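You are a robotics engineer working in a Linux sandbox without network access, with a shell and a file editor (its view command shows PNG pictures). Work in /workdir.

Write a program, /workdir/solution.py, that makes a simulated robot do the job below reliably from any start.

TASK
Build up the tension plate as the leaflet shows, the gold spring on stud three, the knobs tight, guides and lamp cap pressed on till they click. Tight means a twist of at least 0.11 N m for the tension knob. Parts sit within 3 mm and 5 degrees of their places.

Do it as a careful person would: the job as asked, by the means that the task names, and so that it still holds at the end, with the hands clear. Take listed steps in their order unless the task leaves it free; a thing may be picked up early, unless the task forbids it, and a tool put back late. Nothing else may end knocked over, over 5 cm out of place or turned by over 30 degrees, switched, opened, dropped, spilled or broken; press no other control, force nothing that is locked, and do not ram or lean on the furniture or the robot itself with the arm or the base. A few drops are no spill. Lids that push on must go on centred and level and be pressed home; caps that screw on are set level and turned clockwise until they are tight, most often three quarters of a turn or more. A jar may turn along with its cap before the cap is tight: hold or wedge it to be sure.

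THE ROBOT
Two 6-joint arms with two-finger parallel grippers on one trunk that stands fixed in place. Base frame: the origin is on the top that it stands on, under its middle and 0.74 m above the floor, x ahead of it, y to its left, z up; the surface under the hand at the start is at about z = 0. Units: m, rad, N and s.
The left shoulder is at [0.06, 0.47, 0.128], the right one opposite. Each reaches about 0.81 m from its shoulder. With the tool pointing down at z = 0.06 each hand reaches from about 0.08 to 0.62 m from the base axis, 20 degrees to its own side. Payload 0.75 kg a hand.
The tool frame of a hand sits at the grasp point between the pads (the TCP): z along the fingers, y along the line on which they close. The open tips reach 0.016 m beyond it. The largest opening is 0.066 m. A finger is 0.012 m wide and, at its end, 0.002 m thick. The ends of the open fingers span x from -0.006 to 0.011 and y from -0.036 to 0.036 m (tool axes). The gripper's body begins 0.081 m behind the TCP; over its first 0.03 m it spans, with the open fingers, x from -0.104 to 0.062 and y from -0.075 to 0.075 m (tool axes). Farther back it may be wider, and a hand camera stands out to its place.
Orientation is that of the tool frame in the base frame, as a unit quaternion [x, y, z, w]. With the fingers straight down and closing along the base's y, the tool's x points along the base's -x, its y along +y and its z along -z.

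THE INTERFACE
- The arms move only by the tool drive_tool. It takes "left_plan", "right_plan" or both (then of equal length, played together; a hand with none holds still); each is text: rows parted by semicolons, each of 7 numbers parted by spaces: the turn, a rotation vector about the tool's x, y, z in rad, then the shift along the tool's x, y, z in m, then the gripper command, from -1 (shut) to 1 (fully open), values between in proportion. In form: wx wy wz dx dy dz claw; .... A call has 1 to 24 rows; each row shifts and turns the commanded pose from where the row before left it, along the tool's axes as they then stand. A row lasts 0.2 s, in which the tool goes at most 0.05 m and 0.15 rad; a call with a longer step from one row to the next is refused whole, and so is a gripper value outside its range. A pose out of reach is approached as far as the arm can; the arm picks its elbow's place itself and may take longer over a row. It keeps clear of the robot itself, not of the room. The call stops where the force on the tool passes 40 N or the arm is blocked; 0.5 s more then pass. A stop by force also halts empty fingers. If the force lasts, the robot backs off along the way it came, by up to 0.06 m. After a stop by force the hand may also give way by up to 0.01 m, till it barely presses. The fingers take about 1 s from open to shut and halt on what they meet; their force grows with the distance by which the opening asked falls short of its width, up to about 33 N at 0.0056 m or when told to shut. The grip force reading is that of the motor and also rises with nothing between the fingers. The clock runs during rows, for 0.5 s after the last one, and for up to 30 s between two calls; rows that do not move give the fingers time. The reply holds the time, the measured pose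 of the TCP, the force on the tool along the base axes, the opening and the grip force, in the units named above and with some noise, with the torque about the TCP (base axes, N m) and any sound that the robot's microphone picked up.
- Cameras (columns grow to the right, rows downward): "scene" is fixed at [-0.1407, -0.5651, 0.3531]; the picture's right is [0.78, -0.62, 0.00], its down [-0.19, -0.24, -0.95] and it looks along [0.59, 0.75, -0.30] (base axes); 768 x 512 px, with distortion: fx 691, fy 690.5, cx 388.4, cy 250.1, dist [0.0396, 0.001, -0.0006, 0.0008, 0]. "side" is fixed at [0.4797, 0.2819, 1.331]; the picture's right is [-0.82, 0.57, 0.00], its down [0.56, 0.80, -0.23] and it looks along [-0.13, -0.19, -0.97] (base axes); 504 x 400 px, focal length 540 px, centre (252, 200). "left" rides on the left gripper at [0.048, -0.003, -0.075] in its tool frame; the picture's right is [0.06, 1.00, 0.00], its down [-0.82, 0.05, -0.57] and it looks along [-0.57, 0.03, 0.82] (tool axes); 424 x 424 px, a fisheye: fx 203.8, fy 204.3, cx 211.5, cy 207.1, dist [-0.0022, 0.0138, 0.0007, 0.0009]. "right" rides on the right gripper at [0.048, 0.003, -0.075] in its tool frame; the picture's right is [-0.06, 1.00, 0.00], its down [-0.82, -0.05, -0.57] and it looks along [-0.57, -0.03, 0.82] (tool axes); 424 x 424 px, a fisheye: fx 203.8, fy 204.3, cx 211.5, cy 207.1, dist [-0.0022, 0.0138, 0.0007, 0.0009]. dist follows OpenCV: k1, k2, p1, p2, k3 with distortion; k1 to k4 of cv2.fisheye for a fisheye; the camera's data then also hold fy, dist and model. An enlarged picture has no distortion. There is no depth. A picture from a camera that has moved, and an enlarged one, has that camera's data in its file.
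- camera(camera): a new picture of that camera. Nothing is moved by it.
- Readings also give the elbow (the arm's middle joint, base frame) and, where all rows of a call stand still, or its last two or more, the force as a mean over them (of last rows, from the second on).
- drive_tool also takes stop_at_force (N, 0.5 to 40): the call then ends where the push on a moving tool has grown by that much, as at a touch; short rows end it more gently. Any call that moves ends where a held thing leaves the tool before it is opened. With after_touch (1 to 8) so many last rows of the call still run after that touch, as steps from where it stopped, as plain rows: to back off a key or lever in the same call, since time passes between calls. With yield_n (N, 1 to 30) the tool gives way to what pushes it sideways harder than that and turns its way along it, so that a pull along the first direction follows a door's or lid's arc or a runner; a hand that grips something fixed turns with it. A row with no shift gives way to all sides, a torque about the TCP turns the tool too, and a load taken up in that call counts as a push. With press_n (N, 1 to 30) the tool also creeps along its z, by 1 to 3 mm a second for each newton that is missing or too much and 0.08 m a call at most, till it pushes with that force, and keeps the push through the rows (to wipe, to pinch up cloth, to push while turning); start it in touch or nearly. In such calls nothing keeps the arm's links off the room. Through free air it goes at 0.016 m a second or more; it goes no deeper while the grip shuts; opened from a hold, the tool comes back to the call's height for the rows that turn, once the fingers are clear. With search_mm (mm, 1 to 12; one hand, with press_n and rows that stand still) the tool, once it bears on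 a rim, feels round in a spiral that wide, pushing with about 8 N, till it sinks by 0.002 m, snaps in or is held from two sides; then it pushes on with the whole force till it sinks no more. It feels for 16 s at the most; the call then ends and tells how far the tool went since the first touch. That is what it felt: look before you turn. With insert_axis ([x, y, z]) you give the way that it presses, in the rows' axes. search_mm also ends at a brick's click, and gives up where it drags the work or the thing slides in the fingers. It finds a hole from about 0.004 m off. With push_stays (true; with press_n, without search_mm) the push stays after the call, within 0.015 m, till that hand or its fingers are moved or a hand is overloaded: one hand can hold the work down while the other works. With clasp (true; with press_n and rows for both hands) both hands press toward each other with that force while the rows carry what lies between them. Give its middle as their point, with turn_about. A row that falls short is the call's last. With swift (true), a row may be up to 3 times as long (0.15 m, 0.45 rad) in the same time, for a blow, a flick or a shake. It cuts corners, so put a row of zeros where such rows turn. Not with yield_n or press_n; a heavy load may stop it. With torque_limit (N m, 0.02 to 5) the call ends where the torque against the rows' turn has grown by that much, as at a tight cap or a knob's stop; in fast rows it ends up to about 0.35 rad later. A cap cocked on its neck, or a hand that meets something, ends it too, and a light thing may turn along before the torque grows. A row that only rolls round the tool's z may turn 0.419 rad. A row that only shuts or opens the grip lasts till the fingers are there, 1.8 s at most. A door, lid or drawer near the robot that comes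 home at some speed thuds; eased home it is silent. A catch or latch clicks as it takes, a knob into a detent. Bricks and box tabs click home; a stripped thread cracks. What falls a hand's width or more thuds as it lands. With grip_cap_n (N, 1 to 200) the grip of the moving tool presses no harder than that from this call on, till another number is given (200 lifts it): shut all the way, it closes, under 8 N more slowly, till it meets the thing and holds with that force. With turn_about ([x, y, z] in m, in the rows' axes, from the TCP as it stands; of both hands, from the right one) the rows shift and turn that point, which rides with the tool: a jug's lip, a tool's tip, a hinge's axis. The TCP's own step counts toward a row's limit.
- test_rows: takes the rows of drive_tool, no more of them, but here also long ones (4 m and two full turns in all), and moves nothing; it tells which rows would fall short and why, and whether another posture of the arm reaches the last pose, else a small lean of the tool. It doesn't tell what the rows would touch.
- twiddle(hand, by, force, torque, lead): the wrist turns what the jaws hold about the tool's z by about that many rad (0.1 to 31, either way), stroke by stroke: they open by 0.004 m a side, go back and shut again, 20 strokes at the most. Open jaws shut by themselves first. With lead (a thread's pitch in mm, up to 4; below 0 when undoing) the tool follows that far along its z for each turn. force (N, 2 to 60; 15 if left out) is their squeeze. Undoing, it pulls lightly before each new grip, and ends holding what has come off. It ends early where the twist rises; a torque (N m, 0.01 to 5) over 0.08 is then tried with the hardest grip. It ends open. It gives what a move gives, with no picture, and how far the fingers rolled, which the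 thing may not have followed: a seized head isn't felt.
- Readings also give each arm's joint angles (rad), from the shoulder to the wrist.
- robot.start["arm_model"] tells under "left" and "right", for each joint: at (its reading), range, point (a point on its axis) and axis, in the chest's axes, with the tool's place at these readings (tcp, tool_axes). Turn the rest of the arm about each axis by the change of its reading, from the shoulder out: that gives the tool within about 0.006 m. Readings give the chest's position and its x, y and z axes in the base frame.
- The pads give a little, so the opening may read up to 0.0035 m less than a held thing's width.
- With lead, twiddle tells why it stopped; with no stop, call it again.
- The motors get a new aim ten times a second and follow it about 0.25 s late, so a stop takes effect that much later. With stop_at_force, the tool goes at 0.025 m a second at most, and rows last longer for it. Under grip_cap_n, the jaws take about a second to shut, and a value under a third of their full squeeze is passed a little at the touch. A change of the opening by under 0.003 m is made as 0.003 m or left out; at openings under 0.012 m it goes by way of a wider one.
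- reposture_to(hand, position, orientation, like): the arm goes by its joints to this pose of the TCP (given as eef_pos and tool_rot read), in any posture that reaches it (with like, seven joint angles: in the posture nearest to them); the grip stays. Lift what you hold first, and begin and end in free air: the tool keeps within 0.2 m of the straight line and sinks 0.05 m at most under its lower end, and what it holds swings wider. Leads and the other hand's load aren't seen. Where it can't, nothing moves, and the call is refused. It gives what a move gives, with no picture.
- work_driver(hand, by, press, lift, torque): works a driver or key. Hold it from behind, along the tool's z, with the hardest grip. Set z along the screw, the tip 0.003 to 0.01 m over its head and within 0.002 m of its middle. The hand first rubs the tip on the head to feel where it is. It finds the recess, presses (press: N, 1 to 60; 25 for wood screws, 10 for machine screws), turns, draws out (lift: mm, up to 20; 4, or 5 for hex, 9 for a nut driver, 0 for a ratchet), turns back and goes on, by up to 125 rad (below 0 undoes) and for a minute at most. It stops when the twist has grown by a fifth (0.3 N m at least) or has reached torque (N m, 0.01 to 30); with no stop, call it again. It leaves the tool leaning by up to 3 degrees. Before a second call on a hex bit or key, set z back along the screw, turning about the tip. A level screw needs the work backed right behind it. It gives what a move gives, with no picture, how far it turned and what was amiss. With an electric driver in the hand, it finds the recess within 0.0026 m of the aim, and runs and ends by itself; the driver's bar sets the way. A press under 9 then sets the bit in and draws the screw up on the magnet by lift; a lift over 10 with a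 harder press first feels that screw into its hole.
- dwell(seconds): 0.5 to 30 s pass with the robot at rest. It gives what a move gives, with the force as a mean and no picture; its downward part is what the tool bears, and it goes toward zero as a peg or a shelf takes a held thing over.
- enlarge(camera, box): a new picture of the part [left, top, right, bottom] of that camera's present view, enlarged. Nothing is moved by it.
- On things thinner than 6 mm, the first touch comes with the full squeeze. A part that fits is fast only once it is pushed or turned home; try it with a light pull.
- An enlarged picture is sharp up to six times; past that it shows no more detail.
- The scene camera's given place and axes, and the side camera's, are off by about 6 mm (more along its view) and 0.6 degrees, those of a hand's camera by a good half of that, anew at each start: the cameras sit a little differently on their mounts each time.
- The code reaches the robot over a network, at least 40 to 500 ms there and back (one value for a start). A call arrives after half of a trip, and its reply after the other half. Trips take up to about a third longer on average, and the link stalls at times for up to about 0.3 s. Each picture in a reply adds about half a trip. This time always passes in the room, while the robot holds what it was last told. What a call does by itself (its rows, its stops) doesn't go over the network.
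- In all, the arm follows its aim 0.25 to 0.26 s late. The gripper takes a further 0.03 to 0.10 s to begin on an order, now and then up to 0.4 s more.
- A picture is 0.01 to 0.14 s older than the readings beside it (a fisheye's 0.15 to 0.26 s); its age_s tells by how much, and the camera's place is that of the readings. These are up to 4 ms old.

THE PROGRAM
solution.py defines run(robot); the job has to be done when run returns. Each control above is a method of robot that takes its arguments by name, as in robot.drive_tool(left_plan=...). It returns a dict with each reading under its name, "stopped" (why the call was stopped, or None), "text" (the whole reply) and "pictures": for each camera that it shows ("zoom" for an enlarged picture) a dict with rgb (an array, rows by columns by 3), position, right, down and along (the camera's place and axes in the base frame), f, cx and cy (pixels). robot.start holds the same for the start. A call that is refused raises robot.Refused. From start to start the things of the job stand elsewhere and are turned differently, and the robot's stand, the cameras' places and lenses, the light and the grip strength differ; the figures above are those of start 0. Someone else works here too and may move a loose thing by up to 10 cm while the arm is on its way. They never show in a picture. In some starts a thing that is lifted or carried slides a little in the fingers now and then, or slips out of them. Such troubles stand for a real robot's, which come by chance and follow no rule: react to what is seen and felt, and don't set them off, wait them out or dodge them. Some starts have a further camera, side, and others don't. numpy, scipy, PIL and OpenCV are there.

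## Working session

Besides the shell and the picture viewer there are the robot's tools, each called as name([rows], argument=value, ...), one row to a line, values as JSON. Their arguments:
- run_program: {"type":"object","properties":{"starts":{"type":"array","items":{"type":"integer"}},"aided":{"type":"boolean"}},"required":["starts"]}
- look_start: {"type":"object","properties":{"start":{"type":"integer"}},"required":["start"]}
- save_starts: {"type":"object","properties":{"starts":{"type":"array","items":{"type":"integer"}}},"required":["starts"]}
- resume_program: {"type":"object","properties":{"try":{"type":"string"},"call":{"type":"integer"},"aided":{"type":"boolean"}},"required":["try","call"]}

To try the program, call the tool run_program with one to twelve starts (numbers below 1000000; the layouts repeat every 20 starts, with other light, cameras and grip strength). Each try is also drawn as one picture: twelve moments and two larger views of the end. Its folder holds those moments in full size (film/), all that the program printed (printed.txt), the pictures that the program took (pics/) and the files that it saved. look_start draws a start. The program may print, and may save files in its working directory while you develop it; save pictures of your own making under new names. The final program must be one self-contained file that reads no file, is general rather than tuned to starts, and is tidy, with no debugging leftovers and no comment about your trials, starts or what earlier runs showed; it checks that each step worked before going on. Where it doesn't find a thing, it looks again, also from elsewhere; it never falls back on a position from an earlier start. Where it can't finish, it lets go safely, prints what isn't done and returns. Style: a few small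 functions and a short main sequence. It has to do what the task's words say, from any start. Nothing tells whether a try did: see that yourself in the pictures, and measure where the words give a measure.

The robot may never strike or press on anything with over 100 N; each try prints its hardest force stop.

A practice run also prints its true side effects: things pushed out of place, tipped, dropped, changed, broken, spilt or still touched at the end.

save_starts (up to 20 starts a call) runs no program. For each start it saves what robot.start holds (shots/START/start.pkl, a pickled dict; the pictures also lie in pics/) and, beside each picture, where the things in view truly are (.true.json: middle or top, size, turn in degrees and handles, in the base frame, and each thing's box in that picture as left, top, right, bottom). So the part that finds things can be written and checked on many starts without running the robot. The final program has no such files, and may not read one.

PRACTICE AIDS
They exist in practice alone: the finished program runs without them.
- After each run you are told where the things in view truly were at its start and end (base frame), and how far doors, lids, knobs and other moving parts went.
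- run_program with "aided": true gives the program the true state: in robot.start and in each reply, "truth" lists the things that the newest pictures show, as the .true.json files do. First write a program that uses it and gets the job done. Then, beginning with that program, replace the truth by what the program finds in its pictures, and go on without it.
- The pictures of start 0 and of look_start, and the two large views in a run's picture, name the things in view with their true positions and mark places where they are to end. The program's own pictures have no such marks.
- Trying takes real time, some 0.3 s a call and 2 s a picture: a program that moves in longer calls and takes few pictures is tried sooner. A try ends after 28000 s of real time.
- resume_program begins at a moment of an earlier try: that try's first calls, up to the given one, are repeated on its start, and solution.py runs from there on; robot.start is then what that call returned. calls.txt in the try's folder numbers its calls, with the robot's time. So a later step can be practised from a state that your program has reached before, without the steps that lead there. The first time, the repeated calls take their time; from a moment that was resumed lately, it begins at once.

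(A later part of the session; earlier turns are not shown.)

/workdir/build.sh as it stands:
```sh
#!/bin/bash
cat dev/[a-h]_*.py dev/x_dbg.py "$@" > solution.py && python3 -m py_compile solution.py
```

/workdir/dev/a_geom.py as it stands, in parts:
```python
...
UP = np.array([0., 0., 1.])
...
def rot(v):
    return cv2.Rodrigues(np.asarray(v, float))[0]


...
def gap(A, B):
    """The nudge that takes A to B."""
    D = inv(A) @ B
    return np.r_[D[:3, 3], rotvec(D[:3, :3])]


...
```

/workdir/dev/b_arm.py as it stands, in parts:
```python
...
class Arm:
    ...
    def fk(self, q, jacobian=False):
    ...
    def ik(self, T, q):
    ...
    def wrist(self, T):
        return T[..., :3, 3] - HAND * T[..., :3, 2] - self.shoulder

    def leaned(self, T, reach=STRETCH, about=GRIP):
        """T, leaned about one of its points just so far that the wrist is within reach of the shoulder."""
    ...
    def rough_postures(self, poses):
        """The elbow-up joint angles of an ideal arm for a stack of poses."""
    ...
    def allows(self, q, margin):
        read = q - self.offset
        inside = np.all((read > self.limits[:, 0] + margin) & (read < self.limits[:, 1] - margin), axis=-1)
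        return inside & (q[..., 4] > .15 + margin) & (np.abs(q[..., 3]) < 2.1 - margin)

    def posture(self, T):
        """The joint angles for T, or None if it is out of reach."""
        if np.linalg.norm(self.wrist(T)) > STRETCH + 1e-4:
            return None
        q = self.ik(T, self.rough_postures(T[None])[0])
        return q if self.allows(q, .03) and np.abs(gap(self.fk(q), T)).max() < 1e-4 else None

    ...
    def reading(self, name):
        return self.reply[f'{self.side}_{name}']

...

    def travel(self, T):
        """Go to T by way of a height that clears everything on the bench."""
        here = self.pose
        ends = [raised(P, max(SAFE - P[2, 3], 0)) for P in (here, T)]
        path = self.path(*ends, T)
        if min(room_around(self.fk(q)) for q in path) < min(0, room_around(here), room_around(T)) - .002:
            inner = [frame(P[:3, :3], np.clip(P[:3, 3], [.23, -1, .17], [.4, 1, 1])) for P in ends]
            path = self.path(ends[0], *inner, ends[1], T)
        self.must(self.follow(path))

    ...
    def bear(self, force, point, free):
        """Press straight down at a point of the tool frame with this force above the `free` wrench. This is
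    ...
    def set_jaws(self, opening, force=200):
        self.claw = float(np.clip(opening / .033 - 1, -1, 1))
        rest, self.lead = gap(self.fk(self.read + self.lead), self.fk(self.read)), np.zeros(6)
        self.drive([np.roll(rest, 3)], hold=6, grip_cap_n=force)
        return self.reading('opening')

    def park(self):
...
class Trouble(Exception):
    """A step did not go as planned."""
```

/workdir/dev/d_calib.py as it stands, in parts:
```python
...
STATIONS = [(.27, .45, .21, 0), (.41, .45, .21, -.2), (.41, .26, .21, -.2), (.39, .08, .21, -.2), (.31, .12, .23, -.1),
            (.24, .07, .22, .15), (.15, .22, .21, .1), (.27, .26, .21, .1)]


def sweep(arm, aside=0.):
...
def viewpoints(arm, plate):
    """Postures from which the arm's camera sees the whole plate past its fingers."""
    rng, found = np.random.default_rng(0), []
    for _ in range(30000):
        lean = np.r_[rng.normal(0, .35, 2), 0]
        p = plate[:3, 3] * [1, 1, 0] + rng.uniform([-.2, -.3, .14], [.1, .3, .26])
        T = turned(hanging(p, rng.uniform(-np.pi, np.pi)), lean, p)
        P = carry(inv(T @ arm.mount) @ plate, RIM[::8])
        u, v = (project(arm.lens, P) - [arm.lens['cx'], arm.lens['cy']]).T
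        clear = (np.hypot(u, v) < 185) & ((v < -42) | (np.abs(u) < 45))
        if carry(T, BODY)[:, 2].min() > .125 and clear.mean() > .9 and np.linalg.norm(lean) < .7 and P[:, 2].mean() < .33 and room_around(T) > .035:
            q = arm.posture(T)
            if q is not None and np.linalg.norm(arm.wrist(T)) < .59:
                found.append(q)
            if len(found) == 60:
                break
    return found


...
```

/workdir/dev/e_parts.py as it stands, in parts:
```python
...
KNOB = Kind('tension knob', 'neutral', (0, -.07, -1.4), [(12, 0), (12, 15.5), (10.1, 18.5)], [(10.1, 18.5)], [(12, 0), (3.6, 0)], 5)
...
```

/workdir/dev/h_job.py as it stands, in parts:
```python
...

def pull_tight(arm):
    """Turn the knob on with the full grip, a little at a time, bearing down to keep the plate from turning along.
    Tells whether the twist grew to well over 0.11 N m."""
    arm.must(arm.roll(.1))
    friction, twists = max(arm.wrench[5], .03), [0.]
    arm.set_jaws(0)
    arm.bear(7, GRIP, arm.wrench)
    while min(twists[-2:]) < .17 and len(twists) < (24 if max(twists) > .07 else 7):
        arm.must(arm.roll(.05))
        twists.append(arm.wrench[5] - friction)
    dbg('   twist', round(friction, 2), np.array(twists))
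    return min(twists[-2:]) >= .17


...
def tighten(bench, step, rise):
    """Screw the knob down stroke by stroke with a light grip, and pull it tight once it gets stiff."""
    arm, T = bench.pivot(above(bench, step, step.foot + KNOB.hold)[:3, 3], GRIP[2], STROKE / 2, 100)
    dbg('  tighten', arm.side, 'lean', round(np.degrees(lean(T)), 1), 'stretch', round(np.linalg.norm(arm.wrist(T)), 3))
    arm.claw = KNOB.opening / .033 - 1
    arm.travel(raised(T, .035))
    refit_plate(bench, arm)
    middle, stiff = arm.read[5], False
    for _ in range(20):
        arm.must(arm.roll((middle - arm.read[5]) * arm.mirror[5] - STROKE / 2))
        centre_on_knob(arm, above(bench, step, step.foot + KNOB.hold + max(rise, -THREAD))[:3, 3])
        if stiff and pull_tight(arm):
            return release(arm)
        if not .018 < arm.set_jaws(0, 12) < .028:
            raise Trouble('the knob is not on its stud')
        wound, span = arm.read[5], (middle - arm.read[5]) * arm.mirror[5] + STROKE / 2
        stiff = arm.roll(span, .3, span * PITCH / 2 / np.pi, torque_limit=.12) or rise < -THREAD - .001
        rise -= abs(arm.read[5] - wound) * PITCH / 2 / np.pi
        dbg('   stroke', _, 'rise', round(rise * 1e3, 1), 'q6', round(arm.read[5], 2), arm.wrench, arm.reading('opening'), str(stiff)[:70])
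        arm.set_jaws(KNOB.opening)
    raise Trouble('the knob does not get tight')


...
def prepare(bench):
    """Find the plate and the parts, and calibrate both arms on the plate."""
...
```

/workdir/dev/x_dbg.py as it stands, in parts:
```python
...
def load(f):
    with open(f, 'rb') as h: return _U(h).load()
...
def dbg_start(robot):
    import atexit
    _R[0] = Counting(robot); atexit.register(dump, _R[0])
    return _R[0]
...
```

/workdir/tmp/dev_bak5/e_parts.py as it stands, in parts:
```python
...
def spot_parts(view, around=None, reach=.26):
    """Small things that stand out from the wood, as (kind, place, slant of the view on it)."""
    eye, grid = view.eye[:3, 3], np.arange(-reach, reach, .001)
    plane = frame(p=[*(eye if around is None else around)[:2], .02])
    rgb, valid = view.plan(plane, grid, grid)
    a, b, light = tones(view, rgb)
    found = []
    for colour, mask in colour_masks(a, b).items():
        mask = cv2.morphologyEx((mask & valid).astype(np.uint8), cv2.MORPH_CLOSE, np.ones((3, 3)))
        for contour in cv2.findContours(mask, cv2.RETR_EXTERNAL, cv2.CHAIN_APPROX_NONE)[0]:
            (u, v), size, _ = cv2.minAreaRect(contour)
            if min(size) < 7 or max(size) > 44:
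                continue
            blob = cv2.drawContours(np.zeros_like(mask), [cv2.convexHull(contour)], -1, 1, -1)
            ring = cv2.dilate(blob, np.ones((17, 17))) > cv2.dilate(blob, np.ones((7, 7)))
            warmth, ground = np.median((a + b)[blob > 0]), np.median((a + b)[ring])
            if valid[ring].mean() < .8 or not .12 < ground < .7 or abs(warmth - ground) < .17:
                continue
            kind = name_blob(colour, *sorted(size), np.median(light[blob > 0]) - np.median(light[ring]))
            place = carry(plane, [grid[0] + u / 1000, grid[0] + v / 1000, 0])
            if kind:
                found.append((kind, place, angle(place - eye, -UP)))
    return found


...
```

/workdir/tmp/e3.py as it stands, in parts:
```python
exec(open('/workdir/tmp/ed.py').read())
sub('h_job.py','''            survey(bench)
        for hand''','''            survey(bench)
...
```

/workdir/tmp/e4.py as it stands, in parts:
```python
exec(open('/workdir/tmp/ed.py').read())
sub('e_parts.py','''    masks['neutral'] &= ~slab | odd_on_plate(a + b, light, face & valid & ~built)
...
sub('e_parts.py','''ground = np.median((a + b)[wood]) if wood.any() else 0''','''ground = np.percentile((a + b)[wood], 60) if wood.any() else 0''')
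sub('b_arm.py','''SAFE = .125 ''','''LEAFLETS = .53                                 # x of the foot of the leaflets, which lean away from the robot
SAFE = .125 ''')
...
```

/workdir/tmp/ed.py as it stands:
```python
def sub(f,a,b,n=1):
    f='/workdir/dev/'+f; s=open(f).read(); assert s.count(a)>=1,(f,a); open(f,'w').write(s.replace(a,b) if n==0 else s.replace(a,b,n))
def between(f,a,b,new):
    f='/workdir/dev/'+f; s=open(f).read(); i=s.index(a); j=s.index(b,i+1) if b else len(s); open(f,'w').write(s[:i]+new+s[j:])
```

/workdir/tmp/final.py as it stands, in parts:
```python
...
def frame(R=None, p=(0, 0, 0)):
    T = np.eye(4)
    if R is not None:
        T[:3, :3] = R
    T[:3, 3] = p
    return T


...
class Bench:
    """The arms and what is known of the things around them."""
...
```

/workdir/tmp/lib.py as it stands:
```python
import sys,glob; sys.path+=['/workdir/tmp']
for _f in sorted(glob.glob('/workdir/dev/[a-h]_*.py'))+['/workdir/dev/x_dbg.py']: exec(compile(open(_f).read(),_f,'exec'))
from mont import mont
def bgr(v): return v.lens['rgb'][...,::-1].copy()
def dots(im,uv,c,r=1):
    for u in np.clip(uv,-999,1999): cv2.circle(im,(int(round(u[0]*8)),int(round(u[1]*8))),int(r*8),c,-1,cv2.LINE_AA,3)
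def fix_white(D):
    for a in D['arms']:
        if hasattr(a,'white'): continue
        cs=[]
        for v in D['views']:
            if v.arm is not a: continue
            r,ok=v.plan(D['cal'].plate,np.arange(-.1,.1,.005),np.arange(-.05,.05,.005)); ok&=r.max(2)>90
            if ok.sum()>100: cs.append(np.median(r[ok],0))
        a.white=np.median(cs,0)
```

```bash
cd /workdir && python3 tmp/chk.py '036_*'; grep -n "AGAIN" runs/036_*/dbg.txt; awk '/next tension knob on stud 1/,/next tension knob on stud 2/' runs/036_start334/dbg.txt | cut -c1-230
```

```text
036_start321 tw0.24 z-5.16 tw0.2 z-4.97 tw0.21 z-4.81 g:z0.58,F18,CLICK g:z0.04,F18,CLICK g:z-0.72,F28,CLICK c:z0.96,F28,CLICK | other sounds [] 
036_start323 tw0.18 z-5.23 tw0.2 z-4.58 tw0.22 z-5.92 g:z-0.56,F23,CLICK g:z0.27,F28,CLICK g:z-0.58,F28,CLICK c:z1.23,F23,CLICK | other sounds [] 
036_start324  | other sounds [] 
036_start327 tw0.18 z-5.23 tw0.17 z-4.26 tw0.2 z-4.63 g:z-0.1,F28,CLICK g:z0.74,F23,CLICK g:z0.6,F23,CLICK c:z0.92,F18,CLICK | other sounds [(358, 'thud')] 
036_start328 tw0.24 z-5.95 tw0.19 z-6.15 tw0.22 z-5.33 g:z-0.84,F28,CLICK g:z0.18,F23,CLICK g:z-0.45,F32,CLICK c:z0.83,F23,CLICK | other sounds [] 
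036_start331 tw0.2 z-5.77 tw0.2 z-5.52 tw0.18 z-4.59 g:z-0.75,F28,CLICK g:z-0.51,F18,CLICK g:z-0.78,F23,CLICK c:z1.42,F18,CLICK | other sounds [] 
036_start332 tw0.23 z-4.97 tw0.28 z-5.42 tw0.2 z-4.63 g:z-0.52,F28,CLICK g:z-0.34,F18,CLICK g:z-0.43,F23,CLICK c:z0.89,F32,CLICK | other sounds [] 
036_start334 tw-0.09 tw0.18 z-5.32 tw0.24 z-6.31 tw0.21 z-5.53 g:z-0.7,F18,CLICK g:z-0.04,F23,CLICK g:z-0.68,F18,CLICK c:z0.66,F13,CLICK | other sounds [] 
036_start335 tw0.25 z-5.55 tw0.22 z-5.09 tw0.21 z-5.31 g:z-0.36,F32,CLICK g:z-0.62,F18,CLICK g:z0.15,F28,CLICK c:z1.37,F23,CLICK | other sounds [] 
036_start336 tw0.2 z-6.89 tw0.23 z-6.39 tw0.25 z-5.71 g:z-1.36,F23,CLICK g:z1.42,F23,CLICK g:z-0.17,F23,CLICK c:z0.27,F28,CLICK | other sounds [] 
036_start338 tw0.2 z-5.93 tw0.21 z-5.5 tw0.25 z-4.35 g:z-0.1,F13,CLICK g:z-0.47,F23,CLICK g:z-0.7,F28,CLICK c:z1.34,F23,CLICK | other sounds [] 
036_start339 tw0.18 z-5.22 tw0.22 z-4.49 tw0.19 z-5.04 g:z0.7,F18,CLICK g:z0.73,F23,CLICK g:z-0.6,F23,CLICK c:z1.6,F23,CLICK | other sounds [] 
[630 1220] DONE; next tension knob on stud 1 real 1567 cpu 60
[638 1240]     fits [0.48 0.25 0.5  0.24 0.21]
[638 1240] measured tension knob spot [429.93 -73.35  28.  ] middle [426.32 -74.19  30.45] axis [0. 0. 1.] 0.5
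[638 1240]     tone [-0.08 -0.09 -0.1 ]
[638 1240]  route 14.5 left 30 left 30 least 0.9
[640 1247]  relay 12 7.9 right 0 0 [ 0.    0.    1.    0.14 -0.    0.01]
[642 1251]   grasp right lean 0 stretch 0.548 moved [-0.29 -0.02 -0.  ] 0.54
[647 1258]    at [ 0.04 -0.16 -0.38] False
[650 1263]    load tension knob [ 3.82 -0.31 19.98] change [-0.17 -0.31 -0.15  0.23 -0.12  0.  ] 0.64 0.0222
[652 1272]    touch [140.19  -0.88   0.35] [-0.1, -0.9, -0.5] STOP
[653 1273]    touch [140.38   0.14   0.5 ] [0.1, -0.8, 0.1] STOP
[664 1300]     fits [0.66 0.15 0.67 0.16 0.59]
[664 1300] measured tension knob spot [140.22   0.01   9.75] middle [140.09  -0.9    8.52] axis [0. 0. 1.] 0.67
[664 1300]     tone [-0.13 -0.2   0.8 ]
[664 1300]  route 0.0 left 0 left 0 least 0.0
[666 1309]   grasp left lean 0 stretch 0.489 moved [ 0.48  0.51 -0.01] 0.66
[672 1318]    at [-0.78  1.79 -3.77] False
[675 1322]    load tension knob [ 1.38  0.43 17.  ] change [ 0.33  0.43  0.09 -0.33 -0.11  0.  ] 0.73 0.022
[675 1322]   insert left cost 0.4 stretch 0.462 lean 1
[677 1327]    plate [-0.05 -0.39 -0.05 -0.29  0.76 -0.9 ] [0.72 0.46 0.64 0.78] 0.95
[678 1327]    load tension knob [ 1.39  0.48 17.05] change [-0.    0.05 -0.05  0.03  0.03 -0.  ] 0.77 0.022
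[683 1335]    felt [-0.9   4.86 -0.02] []
[690 1346]    gate [-0.01 -0.5   1.43] tilt [-0.1   1.53]
[692 1349]    down [ 0.06  0.6  -3.61] of 3.2 [-0.1, 1.0, 6.0] []
[692 1349]    down [ 0.06  0.6  -3.61] of 3.2 [-0.1, 1.0, 6.0] []
[692 1349]    down [ 0.06  0.6  -3.61] of 3.2 [-0.1, 1.0, 6.0] []
[698 1360]    plate [-0.4  -0.31 -0.09  0.23  0.06 -0.79] [0.92 0.14 1.   1.  ] 1.0
[701 1364]    plate [-0.15  0.87  0.33  1.08  0.75  1.59] [0.81 1.   0.95 1.  ] 1.0
[701 1364]   inspect tension knob left [ 0.68 -1.02  0.09  0.02  0.03  0.  ] 0.66
[701 1364]   tighten left lean 0.0 stretch 0.452
[704 1374]    plate [ 0.22 -0.86 -0.51  0.02 -0.5  -1.02] [0.91 0.08 0.64 0.97] 0.92
[712 1386]     centred [-0.89  0.23 34.01] [0.63 0.25 0.04]
[714 1393]    stroke 0 rise -0.8 q6 -2.7 [-0.3  -1.    0.    0.05 -0.05  0.03] 0.0236 False
[718 1407]    stroke 1 rise -1.6 q6 -2.69 [-0.1  -1.5  -0.6   0.02  0.01  0.09] 0.0226 False
[722 1422]    stroke 2 rise -2.5 q6 -2.69 [-1.4  -0.6   0.1   0.02 -0.11  0.07] 0.0234 False
[726 1436]    stroke 3 rise -3.3 q6 -2.7 [ 1.1  -1.1   0.6  -0.1  -0.11 -0.02] 0.0226 False
[730 1450]    stroke 4 rise -4.2 q6 -2.7 [-1.7   0.5  -0.4   0.1  -0.1   0.04] 0.0234 False
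[734 1465]    stroke 5 rise -5.1 q6 -2.71 [ 0.1   0.2   0.   -0.02 -0.05  0.01] 0.023 False
[738 1479]    stroke 6 rise -5.9 q6 -2.7 [ 0.3   0.    0.3   0.06 -0.05  0.11] 0.0232 False
[748 1497]     centred [0.64 0.68 3.82] [ 0.54  0.15 -0.25]
[750 1504]    stroke 7 rise -6.3 q6 -0.02 [ 0.    0.6   2.5   0.01 -0.01 -0.01] 0.0 stopped in row 10 (left hand): the held thing left the tool; the comma
[758 1518]     centred [-8.73 -7.15  0.36] [ 3.69 -0.91  4.57]
[767 1532]    twist 0.09 [ 0.   -0.07 -0.05 -0.08 -0.08 -0.05 -0.09]
[768 1534] TROUBLE tension knob on stud 1 the knob is not on its stud 
[774 1554]    whole plate [-22.24  11.98   0.86  -1.05   3.37  -8.32] [0.99 1.   1.   0.78]
[778 1564]    plate [ 0.12 -0.9  -0.6   0.22  0.12 -1.43] [0.95 0.14 0.97 1.  ] 1.0
[781 1567]    plate [-0.38  0.81  0.39  1.64  0.12  2.07] [0.81 1.   0.99 1.  ] 1.0
[781 1567]   inspect tension knob left [ 0.99 -1.   -5.81  0.05  0.13  0.  ] 0.64
[781 1567]   tighten left lean 0.0 stretch 0.447
[784 1578]    plate [ 0.49 -0.68 -0.77 -0.05 -0.17 -1.05] [0.95 0.   0.68 1.  ] 0.95
[791 1590]     centred [ 0.68  0.76 40.94] [-0.24 -0.18 -0.04]
[793 1593]    stroke 0 rise -5.8 q6 2.54 [ 0.9  -0.3  -0.1   0.01 -0.04 -0.06] 0.0228 stopped in row 2 (left hand): the torque grew by the amount asked; the
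[800 1605]    twist 0.03 [0.   0.22 0.18]
[806 1619]    plate [-0.22 -0.2   0.06  0.1   1.   -0.19] [0.93 0.05 1.   1.  ] 1.0
[809 1622]    plate [-0.43  0.53  0.41  1.16  0.29  1.26] [0.84 1.   0.97 1.  ] 1.0
[809 1622]   inspect tension knob left [ 1.1  -0.95 -5.32  0.08  0.13  0.  ] 0.67
[809 1622] DONE; next tension knob on stud 2 real 2493 cpu 74
```

View /workdir/runs/036_start324/film.png

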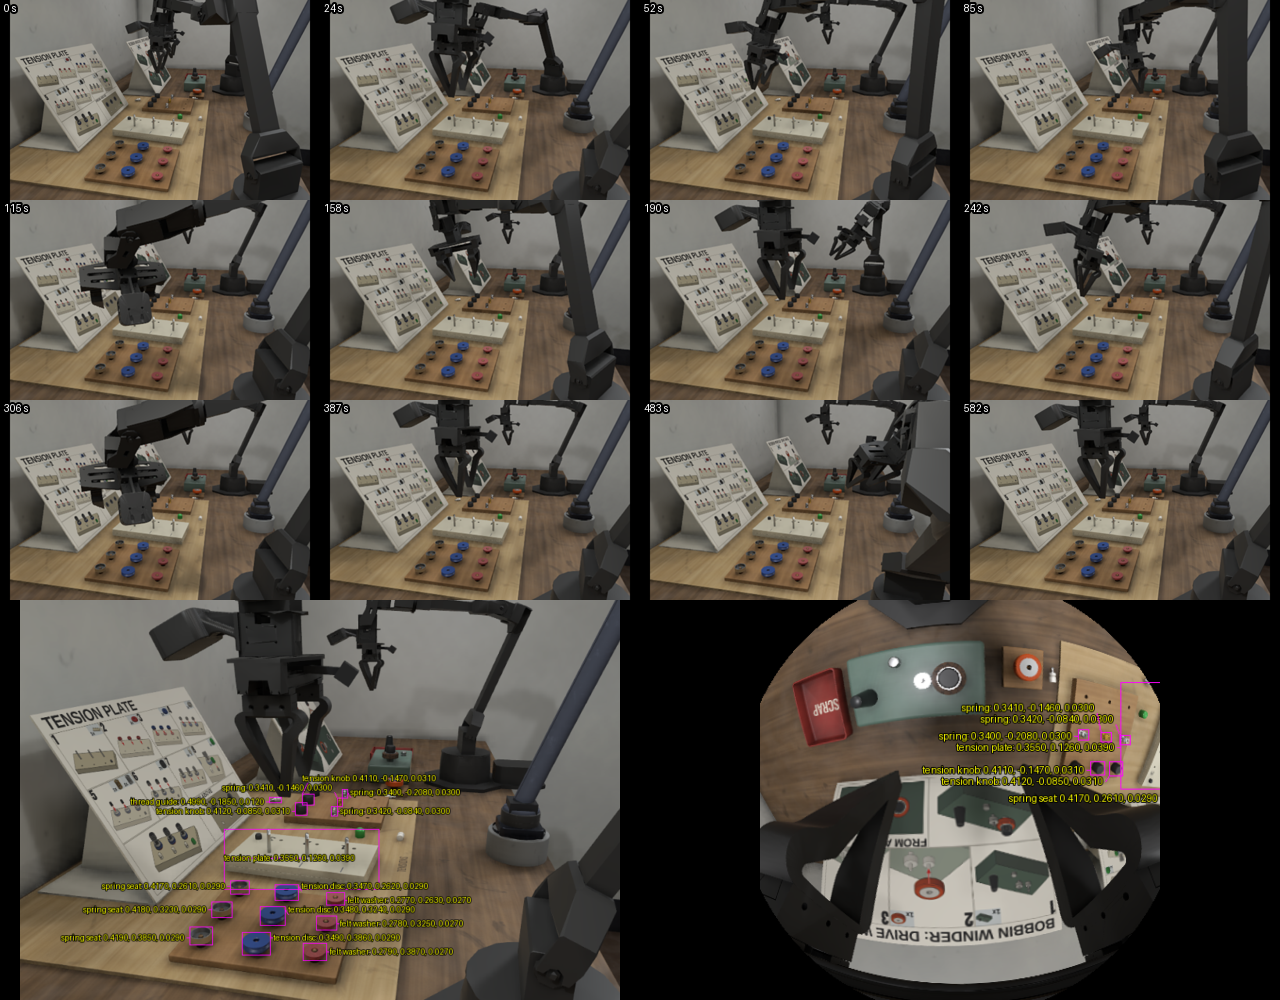

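```bash
cd /workdir && python3 - <<'EOF'
import pickle,numpy as np
L=pickle.load(open('runs/036_start324/log.pkl','rb'))
for n,name,kw,r in L[66:80]:
    print(n,name,list(kw)[:1],r.get('right_eef_pos'),r.get('right_joint angles'),r.get('stopped'))
EOF
cat tmp/k3.py; python3 tmp/k3.py 036_start334 736-770; ls runs/036_start324/pics | head -5; ls runs/036_start324/pics | wc -l
```

```text
67 drive_tool ['left_plan'] [0.3002, -0.4518, 0.2631] [0.063, -0.389, 0.0, 1.845, 0.016, 1.679, 0.058] None
68 drive_tool ['left_plan'] [0.3002, -0.4518, 0.2631] [0.063, -0.389, 0.0, 1.845, 0.016, 1.679, 0.058] None
69 enlarge ['camera'] None None None
70 drive_tool ['left_plan'] [0.3002, -0.4518, 0.2631] [0.063, -0.389, 0.0, 1.845, 0.016, 1.679, 0.058] None
71 drive_tool ['left_plan'] [0.3002, -0.4518, 0.2631] [0.061, -0.389, 0.0, 1.845, 0.016, 1.679, 0.058] None
72 drive_tool ['right_plan'] [0.3733, -0.0709, 0.1979] [0.735, 0.398, 0.0, 1.19, 0.452, 1.408, 0.543] None
73 drive_tool ['right_plan'] [0.3855, 0.0086, 0.1871] [0.791, 0.71, 0.0, 0.735, 0.555, 1.524, 0.641] None
74 enlarge ['camera'] None None None
75 drive_tool ['right_plan'] [0.3001, -0.0368, 0.2091] [1.103, 0.335, 0.0, 1.197, -0.096, 1.407, -0.826] None
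76 drive_tool ['right_plan'] [0.2258, -0.0823, 0.2422] [1.435, -0.017, 0.0, 1.688, -0.641, 1.216, -1.929] None
77 enlarge ['camera'] None None None
78 drive_tool ['right_plan'] [0.2776, -0.3412, 0.2559] [0.686, -0.389, 0.0, 1.881, -0.194, 1.599, -0.347] None
79 drive_tool ['right_plan'] [0.2961, -0.4515, 0.2574] [0.061, -0.394, 0.0, 1.868, 0.019, 1.677, 0.079] None
80 drive_tool ['right_plan'] [0.2461, -0.5001, 0.2123] [-0.168, -0.579, 0.0, 2.149, 0.007, 1.557, 0.333] None
import pickle,sys,numpy as np
np.set_printoptions(precision=1,suppress=True,linewidth=200)
L=pickle.load(open(f'runs/{sys.argv[1]}/log.pkl','rb')); lo,hi=map(int,sys.argv[2].split('-'))
for n,name,kw,r in L:
    if lo<=n<=hi and name=='drive_tool':
        s='left' if 'left_plan' in kw else 'right'
        ex=[l for l in r['text'].split('\n') if not l.startswith(('left', 'right', 'chest', 't:', 'stops so', 'truth'))]
        print(n,s[0],{k:v for k,v in kw.items() if 'plan' not in k and k!='insert_axis'},np.array(r[s+'_eef_pos'])*1e3,r[s+'_ft_force'],r[s+'_moment'],r[s+'_opening'],r[s+'_grasp_force'],str(ex)[:int(sys.argv[3]) if len(sys.argv)>3 else 100])
736 l {} [364.  177.9  84.7] [0.5, -0.5, -0.2] [-0.01, -0.03, -0.04] 0.038 0.0 []
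737 l {'grip_cap_n': 12} [364.1 178.2  84.8] [-1.1, 0.7, 0.0] [0.05, -0.04, -0.01] 0.0232 9.8 []
738 l {'torque_limit': 0.12} [363.6 177.7  84.2] [0.3, 0.0, 0.3] [0.06, -0.05, 0.11] 0.0232 9.9 []
739 l {'grip_cap_n': 200} [363.8 177.8  84.3] [-0.9, 0.0, -0.1] [-0.01, -0.03, -0.02] 0.0382 0.1 []
740 l {} [365.6 178.   84.7] [-0.1, 0.3, 0.4] [0.0, 0.01, -0.03] 0.0382 0.0 []
741 l {} [364.4 178.9  96.7] [0.4, -0.3, -1.7] [-0.01, -0.01, 0.02] 0.0382 0.0 []
742 l {'stop_at_force': 12} [364.8 178.4  97.9] [-1.0, 0.6, -1.5] [-0.03, -0.05, -0.04] 0.0382 0.0 []
743 l {'stop_at_force': 12} [366.5 176.8  98.4] [-0.8, 0.4, -0.3] [0.04, 0.03, -0.01] 0.0382 0.1 []
744 l {'stop_at_force': 12} [368.1 174.8  94.3] [0.5, 0.5, 0.4] [0.04, -0.01, 0.01] 0.0382 0.0 []
745 l {'stop_at_force': 12} [365.8 177.1  86. ] [0.5, -0.5, 1.0] [0.02, 0.05, 0.01] 0.0382 0.0 []
746 l {'stop_at_force': 12} [365.1 177.7  83.1] [0.2, -0.3, 0.6] [0.07, 0.02, -0.02] 0.0382 0.1 []
747 l {'stop_at_force': 12} [365.1 177.7  81.7] [-0.8, 0.1, 1.4] [0.06, 0.0, -0.02] 0.0382 0.1 []
748 l {'stop_at_force': 12} [365.2 177.7  80.6] [0.7, -0.5, 1.6] [0.05, -0.01, -0.01] 0.0382 0.0 []
749 l {'grip_cap_n': 12} [364.4 176.5  79.7] [1.0, -0.8, 0.2] [0.05, 0.02, 0.07] 0.0232 9.6 []
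750 l {'torque_limit': 0.12} [366.5 187.3  80.1] [0.0, 0.6, 2.5] [0.01, -0.01, -0.01] 0.0 25.5 ['stopped in row 10 (left hand): the held thing left the tool; the commanded pose is now the measure
751 l {'grip_cap_n': 200} [366.7 187.   80. ] [-0.4, -0.4, -0.7] [0.0, -0.03, -0.03] 0.038 0.0 []
752 l {} [356.  170.5  81.1] [-0.9, -9.2, -2.3] [0.0, 0.04, -0.27] 0.0376 0.0 []
753 l {} [358.4 176.2  90.8] [0.2, -6.2, -3.4] [-0.12, -0.01, -0.1] 0.0378 0.1 []
754 l {'stop_at_force': 12} [360.9 177.3  93.7] [-3.5, -3.2, -2.5] [-0.09, 0.02, -0.04] 0.0376 0.0 []
755 l {'stop_at_force': 12} [373.7 187.7  96.2] [-0.6, 0.4, -0.6] [-0.05, 0.01, 0.02] 0.038 0.0 []
756 l {'stop_at_force': 12} [372.8 181.4  95.5] [0.3, 0.3, 0.5] [0.01, 0.0, -0.04] 0.038 0.0 []
757 l {'stop_at_force': 12} [368.4 177.9  87.7] [1.4, -0.5, 2.5] [0.04, -0.01, -0.04] 0.038 0.1 []
758 l {'stop_at_force': 12} [368.  176.6  85.4] [2.1, -1.5, 10.2] [0.16, -0.11, -0.01] 0.038 0.7 []
759 l {} [367.1 177.8  85.2] [0.4, 1.7, 10.3] [0.11, -0.15, 0.09] 0.038 0.1 []
760 l {'grip_cap_n': 200} [366.2 178.6  82.9] [0.0, -0.8, -0.1] [0.02, -0.02, 0.06] 0.0 25.6 []
761 l {} [363.5 180.7  79.3] [-0.3, 0.4, 1.1] [0.04, 0.04, 0.04] 0.0 25.1 []
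762 l {} [363.3 180.6  79.1] [-0.2, 0.3, 0.3] [-0.03, -0.04, 0.02] 0.0 25.7 []
763 l {} [362.7 180.6  78.3] [-1.2, 0.3, 1.0] [0.0, 0.0, 0.04] 0.0 25.3 []
764 l {} [362.2 180.5  77.6] [-0.4, 1.0, 0.1] [-0.02, -0.03, 0.01] 0.0 25.5 []
765 l {} [361.9 180.6  77.3] [-0.2, 0.0, 0.5] [-0.02, 0.03, 0.01] 0.0 25.5 []
766 l {} [362.4 179.8  77.4] [0.8, -0.9, 0.2] [0.04, 0.03, 0.04] 0.0 25.5 []
767 l {} [361.6 180.5  77.1] [-1.3, 1.2, 0.0] [-0.02, -0.01, 0.0] 0.0 25.3 []
768 l {'grip_cap_n': 12} [361.7 180.4  77.1] [-1.0, 1.6, -0.4] [-0.03, 0.02, 0.02] 0.0 25.8 []
769 l {} [361.2 181.6 121.6] [-0.5, -0.1, -1.3] [-0.04, -0.04, 0.05] 0.0 25.0 []
770 l {} [310.3 408.2 236.6] [0.4, -0.2, -2.3] [0.0, -0.05, 0.04] 0.0 26.0 []
000_left.json
000_left.png
000_right.json
000_right.png
000_scene.json
202
```

```bash
cd /workdir && cat > tmp/t_prep.py <<'EOF'


def run(robot):
    robot = dbg_start(robot)
    bench = Bench(robot)
    try:
        prepare(bench)
    except Trouble:
        import traceback, sys
        print(traceback.format_exc())
        tb = sys.exc_info()[2]
        while tb.tb_next: tb = tb.tb_next
        v = tb.tb_frame.f_locals; a = v['self']; T = a.leaned(v['T'])
        q = a.ik(T, a.rough_postures(T[None])[0])
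        print(len(v['poses']), len(v['path']), T, q, q - a.offset, a.offset, a.limits.T, np.linalg.norm(a.wrist(T)), gap(a.fk(q), T))
EOF
./build.sh tmp/t_prep.py
```

```text
(no output)
```

run_program(starts=[324])

```text
start 324: the program ran to its end; ended at 189 s after 77 calls; force stops 0; side effects: none; picture: runs/037_start324/film.png
truly, at the start (base frame, m): tension plate middle [0.355, 0.126, 0.039], turned -5.0 degrees; felt washer middle [0.279, 0.387, 0.027], turned -1.0 degrees; tension disc middle [0.349, 0.386, 0.029], turned -1.0 degrees; spring seat middle [0.419, 0.385, 0.029], turned -1.0 degrees; spring middle [0.34, -0.208, 0.03], turned -1.0 degrees; felt washer middle [0.278, 0.325, 0.027], turned -1.0 degrees; tension disc middle [0.348, 0.324, 0.029], turned -1.0 degrees; spring seat middle [0.418, 0.323, 0.029], turned -1.0 degrees; spring middle [0.342, -0.084, 0.03], turned -1.0 degrees; felt washer middle [0.277, 0.263, 0.027], turned -1.0 degrees; tension disc middle [0.347, 0.262, 0.029], turned -1.0 degrees; spring seat middle [0.417, 0.261, 0.029], turned -1.0 degrees; spring middle [0.341, -0.146, 0.03], turned -1.0 degrees; tension knob middle [0.412, -0.085, 0.031], turned -1.0 degrees; thread guide middle [0.499, -0.185, 0.012], turned 129.0 degrees; tension knob middle [0.411, -0.147, 0.031], turned -1.0 degrees
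truly, at the end (base frame, m): tension plate middle [0.355, 0.126, 0.039], turned -5.0 degrees; felt washer middle [0.279, 0.387, 0.027], turned -1.0 degrees; tension disc middle [0.349, 0.386, 0.029], turned -1.0 degrees; spring seat middle [0.419, 0.385, 0.029], turned -1.0 degrees; spring middle [0.34, -0.208, 0.03], turned -1.0 degrees; felt washer middle [0.278, 0.325, 0.027], turned -1.0 degrees; tension disc middle [0.348, 0.324, 0.029], turned -1.0 degrees; spring seat middle [0.418, 0.323, 0.029], turned -1.0 degrees; spring middle [0.342, -0.084, 0.03], turned -1.0 degrees; felt washer middle [0.277, 0.263, 0.027], turned -1.0 degrees; tension disc middle [0.347, 0.262, 0.029], turned -1.0 degrees; spring seat middle [0.417, 0.261, 0.029], turned -1.0 degrees; spring middle [0.341, -0.146, 0.03], turned -1.0 degrees; tension knob middle [0.412, -0.085, 0.031], turned -1.0 degrees; thread guide middle [0.499, -0.185, 0.012], turned 129.0 degrees; tension knob middle [0.411, -0.147, 0.031], turned -1.0 degrees
Traceback (most recent call last):
  File "solution.py", line 1897, in run
    prepare(bench)
    ~~~~~~~^^^^^^^
  File "solution.py", line 1766, in prepare
    calibration.extend(bench.use(arm))
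    ~~~~~~~~~~~~~~~~~~^^^^^^^^^^^^^^^^
  File "solution.py", line 655, in extend
    arm.travel(arm.fk(options.pop(int(np.argmax(gain)))))
    ~~~~~~~~~~^^^^^^^^^^^^^^^^^^^^^^^^^^^^^^^^^^^^^^^^^^^
  File "solution.py", line 339, in travel
    path = self.path(*ends, T)
  File "solution.py", line 328, in path
    raise Trouble(f'a pose is out of the {self.side} arm\'s reach')
<run_path>.Trouble: a pose is out of the right arm's reach

3 2 [[ 0.77  0.63  0.12  0.38]
 [ 0.48 -0.69  0.54 -0.13]
 [ 0.42 -0.36 -0.83  0.22]
 [ 0.    0.    0.    1.  ]] [0.67 0.07 1.64 0.43 1.   3.  ] [0.68 0.08 1.63 0.44 0.96 3.03] [-0.01 -0.02  0.01 -0.01  0.04 -0.02] [[-3.05 -1.82  0.03 -3.05 -1.83 -3.05]
 [ 3.05  1.22  3.11  3.05  2.2   3.05]] 0.45495108286116476 [ 0. -0.  0.  0. -0. -0.]
```

```bash
cd /workdir && cat > tmp/e5.py <<'EOF'
exec(open('/workdir/tmp/ed.py').read())
sub('d_calib.py','''    rng, found = np.random.default_rng(0), []
''','''    found = []
''')
sub('d_calib.py','rng.','RANDOM.',0)
sub('d_calib.py','''(.27, .26, .21, .1)]
''','''(.27, .26, .21, .1)]
RANDOM = np.random.default_rng(0)
''')
sub('d_calib.py',"if q is not None and np.linalg.norm(arm.wrist(T)) < .59:","if q is not None and arm.allows(q, .2) and np.linalg.norm(arm.wrist(T)) < .59:")
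sub('b_arm.py','''            inner = [frame(P[:3, :3], np.clip(P[:3, 3], [.23, -1, .17], [.4, 1, 1])) for P in ends]
            path = self.path(ends[0], *inner, ends[1], T)
''','''            path = self.path(ends[0], *map(self.drawn_in, ends), ends[1], T)
''')
sub('b_arm.py','''    def travel(self, T):''','''    def drawn_in(self, T):
        """T, moved over the middle of the bench and turned along with the arm."""
        p = np.clip(T[:3, 3], [.23, -1, .17], [.4, 1, 1])
        before, after = (np.arctan2(*(point - self.shoulder)[1::-1]) for point in (T[:3, 3], p))
        return frame(rot(UP * (after - before)) @ T[:3, :3], p)

    def travel(self, T):''')
sub('h_job.py','''def pull_tight(arm):''','''def check_knob(arm):
    if not .018 < arm.reading('opening') < .028:
        raise Trouble('the knob is not between the fingers')


def pull_tight(arm):''')
sub('h_job.py','''    arm.set_jaws(0)
    arm.bear(7''','''    arm.set_jaws(0)
    check_knob(arm)
    arm.bear(7''')
sub('h_job.py','''        if not .018 < arm.set_jaws(0, 12) < .028:
            raise Trouble('the knob is not on its stud')
''','''        arm.set_jaws(0, 12)
        check_knob(arm)
''')
sub('h_job.py','''        arm.set_jaws(KNOB.opening)
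    raise''','''        check_knob(arm)
        arm.set_jaws(KNOB.opening)
    raise''')
sub('b_arm.py','''hold=6, grip_cap_n=force)
        return self.reading('opening')
''','''hold=6, grip_cap_n=force)
''')
EOF
python3 tmp/e5.py; grep -n "set_jaws" dev/[a-h]_*.py
cat > tmp/vp1.py <<'EOF'
exec(open('tmp/lib.py').read())
import time
def dbg(*a): pass
bad=0;tot=0;det=0
for run in sorted(glob.glob('runs/036_*')+glob.glob('runs/034_*')):
    fs=sorted(glob.glob(run+'/state*.pkl'),key=lambda f:int(f.split('state')[-1][:-4]))
    b=load(fs[0])
    if b.plate is None: continue
    out=[]
    for a in b.arms:
        t=time.time(); V=viewpoints(a,b.plate); out.append((len(V),round(time.time()-t,1)))
        for q in V:
            tot+=1
            if a.posture(a.leaned(a.drawn_in(a.fk(q)))) is None: bad+=1
            P=a.fk(q)
            if a.posture(a.leaned(frame(P[:3, :3], np.clip(P[:3, 3], [.23, -1, .17], [.4, 1, 1])))) is None: det+=1
    print(run,out)
print(tot,'detour out of reach: new',bad,'old',det)
EOF
python3 tmp/vp1.py
```

```text
dev/b_arm.py:301:    def set_jaws(self, opening, force=200):
dev/g_hand.py:155:    arm.set_jaws(0, 20 if kind is WASHER else 200)
dev/g_hand.py:181:    arm.set_jaws(arm.reading('opening') + .016)
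dev/g_hand.py:220:        taker.set_jaws(kind.opening)
dev/h_job.py:162:    arm.set_jaws(0)
dev/h_job.py:198:        arm.set_jaws(0, 12)
dev/h_job.py:205:        arm.set_jaws(KNOB.opening)
dev/h_job.py:258:                arm.set_jaws(arm.reading('opening') + .01)
runs/034_start300 [(60, 0.3), (60, 1.3)]
runs/034_start301 [(60, 0.3), (60, 1.1)]
runs/034_start302 [(60, 0.4), (60, 0.5)]
runs/034_start304 [(60, 0.3), (60, 0.9)]
runs/034_start305 [(60, 0.3), (60, 1.3)]
runs/034_start306 [(60, 0.3), (60, 0.9)]
runs/034_start307 [(60, 0.3), (60, 0.8)]
runs/034_start309 [(60, 0.4), (60, 1.0)]
runs/034_start310 [(60, 0.6), (60, 0.7)]
runs/034_start313 [(60, 0.4), (60, 0.5)]
runs/034_start314 [(60, 0.4), (60, 0.6)]
runs/034_start317 [(60, 0.3), (60, 2.1)]
runs/036_start321 [(60, 0.3), (60, 1.2)]
runs/036_start323 [(60, 0.5), (60, 0.9)]
runs/036_start327 [(60, 0.4), (60, 1.0)]
runs/036_start328 [(60, 0.5), (60, 0.4)]
runs/036_start331 [(60, 0.2), (60, 1.1)]
runs/036_start332 [(60, 0.4), (60, 1.1)]
runs/036_start334 [(60, 0.3), (60, 0.6)]
runs/036_start335 [(60, 0.3), (60, 0.7)]
runs/036_start336 [(60, 0.3), (60, 1.3)]
runs/036_start338 [(60, 0.2), (60, 1.6)]
runs/036_start339 [(60, 0.3), (60, 1.3)]
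2760 detour out of reach: new 0 old 4
```

```bash
cd /workdir && ./build.sh && cp solution.py tmp/solution_038_dbg.py && rm -rf tmp/dev_bak10 && cp -r dev tmp/dev_bak10 && cat strip.py && python3 strip.py solution.py && python3 tmp/lint.py solution.py; cp solution.py tmp/final_038.py; wc -l solution.py; grep -n "dbg\|print(\|open(\|pickle\|truth" solution.py; sed -n 1,25p solution.py; tail -45 solution.py; awk 'length>150' solution.py | wc -l
```

```text
import glob, re, sys
HEAD = '''"""Builds up the tension plate with both arms, guided by the hand cameras.

The arms first look over the bench and calibrate themselves on the plate. Then, in the leaflet's order, each part is
found, picked up, passed from hand to hand if it has to be stood upright, set on its stud or hole and checked by eye.
Knobs are screwed down until the wrist feels them tight; guides and lamp cap are pressed until they click. After any
trouble the hands are cleared, the bench is looked at anew and the step is tried again.
"""
'''
text = ''.join(open(f).read() for f in sorted(glob.glob('/workdir/dev/[a-h]_*.py')))
lines = [l for l in text.split('\n') if not re.search(r'\bdbg(_save|_start|_step)?\(', l)]
out = HEAD + re.sub(r'\n{4,}', '\n\n\n', '\n'.join(lines)).rstrip() + '\n'
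out = re.sub(r'\n+(# -{20})', r'\n\n\n\1', out)
open(sys.argv[1], 'w').write(out)
undefined set()
never used {'run', '__init__', '_'}
attrs never read set()
measure unused {None} undefined set()
167 functions; longest [(34, 'spot_parts'), (28, 'fit_edges'), (24, 'silhouette'), (22, 'fetch'), (21, 'lower'), (20, 'tighten'), (20, 'locate_part'), (20, 'add')]
1785 solution.py
1774:            print(f'{name}: {trouble}')
1782:            print('done:', steps.pop(0).name)
1785:        print('NOT DONE:', step.name)
"""Builds up the tension plate with both arms, guided by the hand cameras.

The arms first look over the bench and calibrate themselves on the plate. Then, in the leaflet's order, each part is
found, picked up, passed from hand to hand if it has to be stood upright, set on its stud or hole and checked by eye.
Knobs are screwed down until the wrist feels them tight; guides and lamp cap are pressed until they click. After any
trouble the hands are cleared, the bench is looked at anew and the step is tried again.
"""
from collections import namedtuple
from copy import copy
from itertools import cycle, product

import cv2
import numpy as np
from scipy.spatial.transform import Rotation

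UP = np.array([0., 0., 1.])
DOWN = np.diag([-1., 1., -1.])      # tool axes with the fingers straight down
GRIP = np.array([.0034, 0., .016])  # middle of the fingertips in the tool frame
YAWS = np.arange(-12, 12) * np.pi / 12


# ---------------------------------------------------------------- geometry

def frame(R=None, p=(0, 0, 0)):
    T = np.eye(4)
def prepare(bench):
    """Find the plate and the parts, and calibrate both arms on the plate."""
    views, aside = [], next(bench.asides)
    for arm in bench.arms:
        arm.offset, arm.mount = np.zeros(6), arm.given_mount
        arm.park()
    for arm in bench.arms[::-1]:
        views += sweep(bench.use(arm), aside)
        if arm.mount is arm.given_mount:
            raise Trouble('the fingertips could not be seen')
    calibration = Calibration(bench.arms, find_plate(bench, views))
    for arm in bench.arms:
        calibration.extend(bench.use(arm))
    bench.plate = calibration.plate
    note_parts(bench, views)
    note_trays(bench)


def wind_up(bench, kind):
    """Put down a part that is still held and take both hands out of the way."""
    holder = clear_hands(bench)
    if holder:
        put_away(bench, holder, kind)
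        holder.park()


def persist(name, tries, action):
    """Try an action until it goes through without trouble; it is told whether it is being tried again."""
    for attempt in range(tries):
        try:
            action(attempt > 0)
            return True
        except Exception as trouble:
            print(f'{name}: {trouble}')
    return False


def run(robot):
    bench, steps = Bench(robot), list(STEPS)
    if persist('looking round', 3, lambda again: prepare(bench)):
        while steps and persist(steps[0].name, 8, lambda again: carry_out(bench, steps[0], again)):
            print('done:', steps.pop(0).name)
    persist('clearing the hands', 3, lambda again: wind_up(bench, steps and steps[0].kind))
    for step in steps:
        print('NOT DONE:', step.name)
0
```

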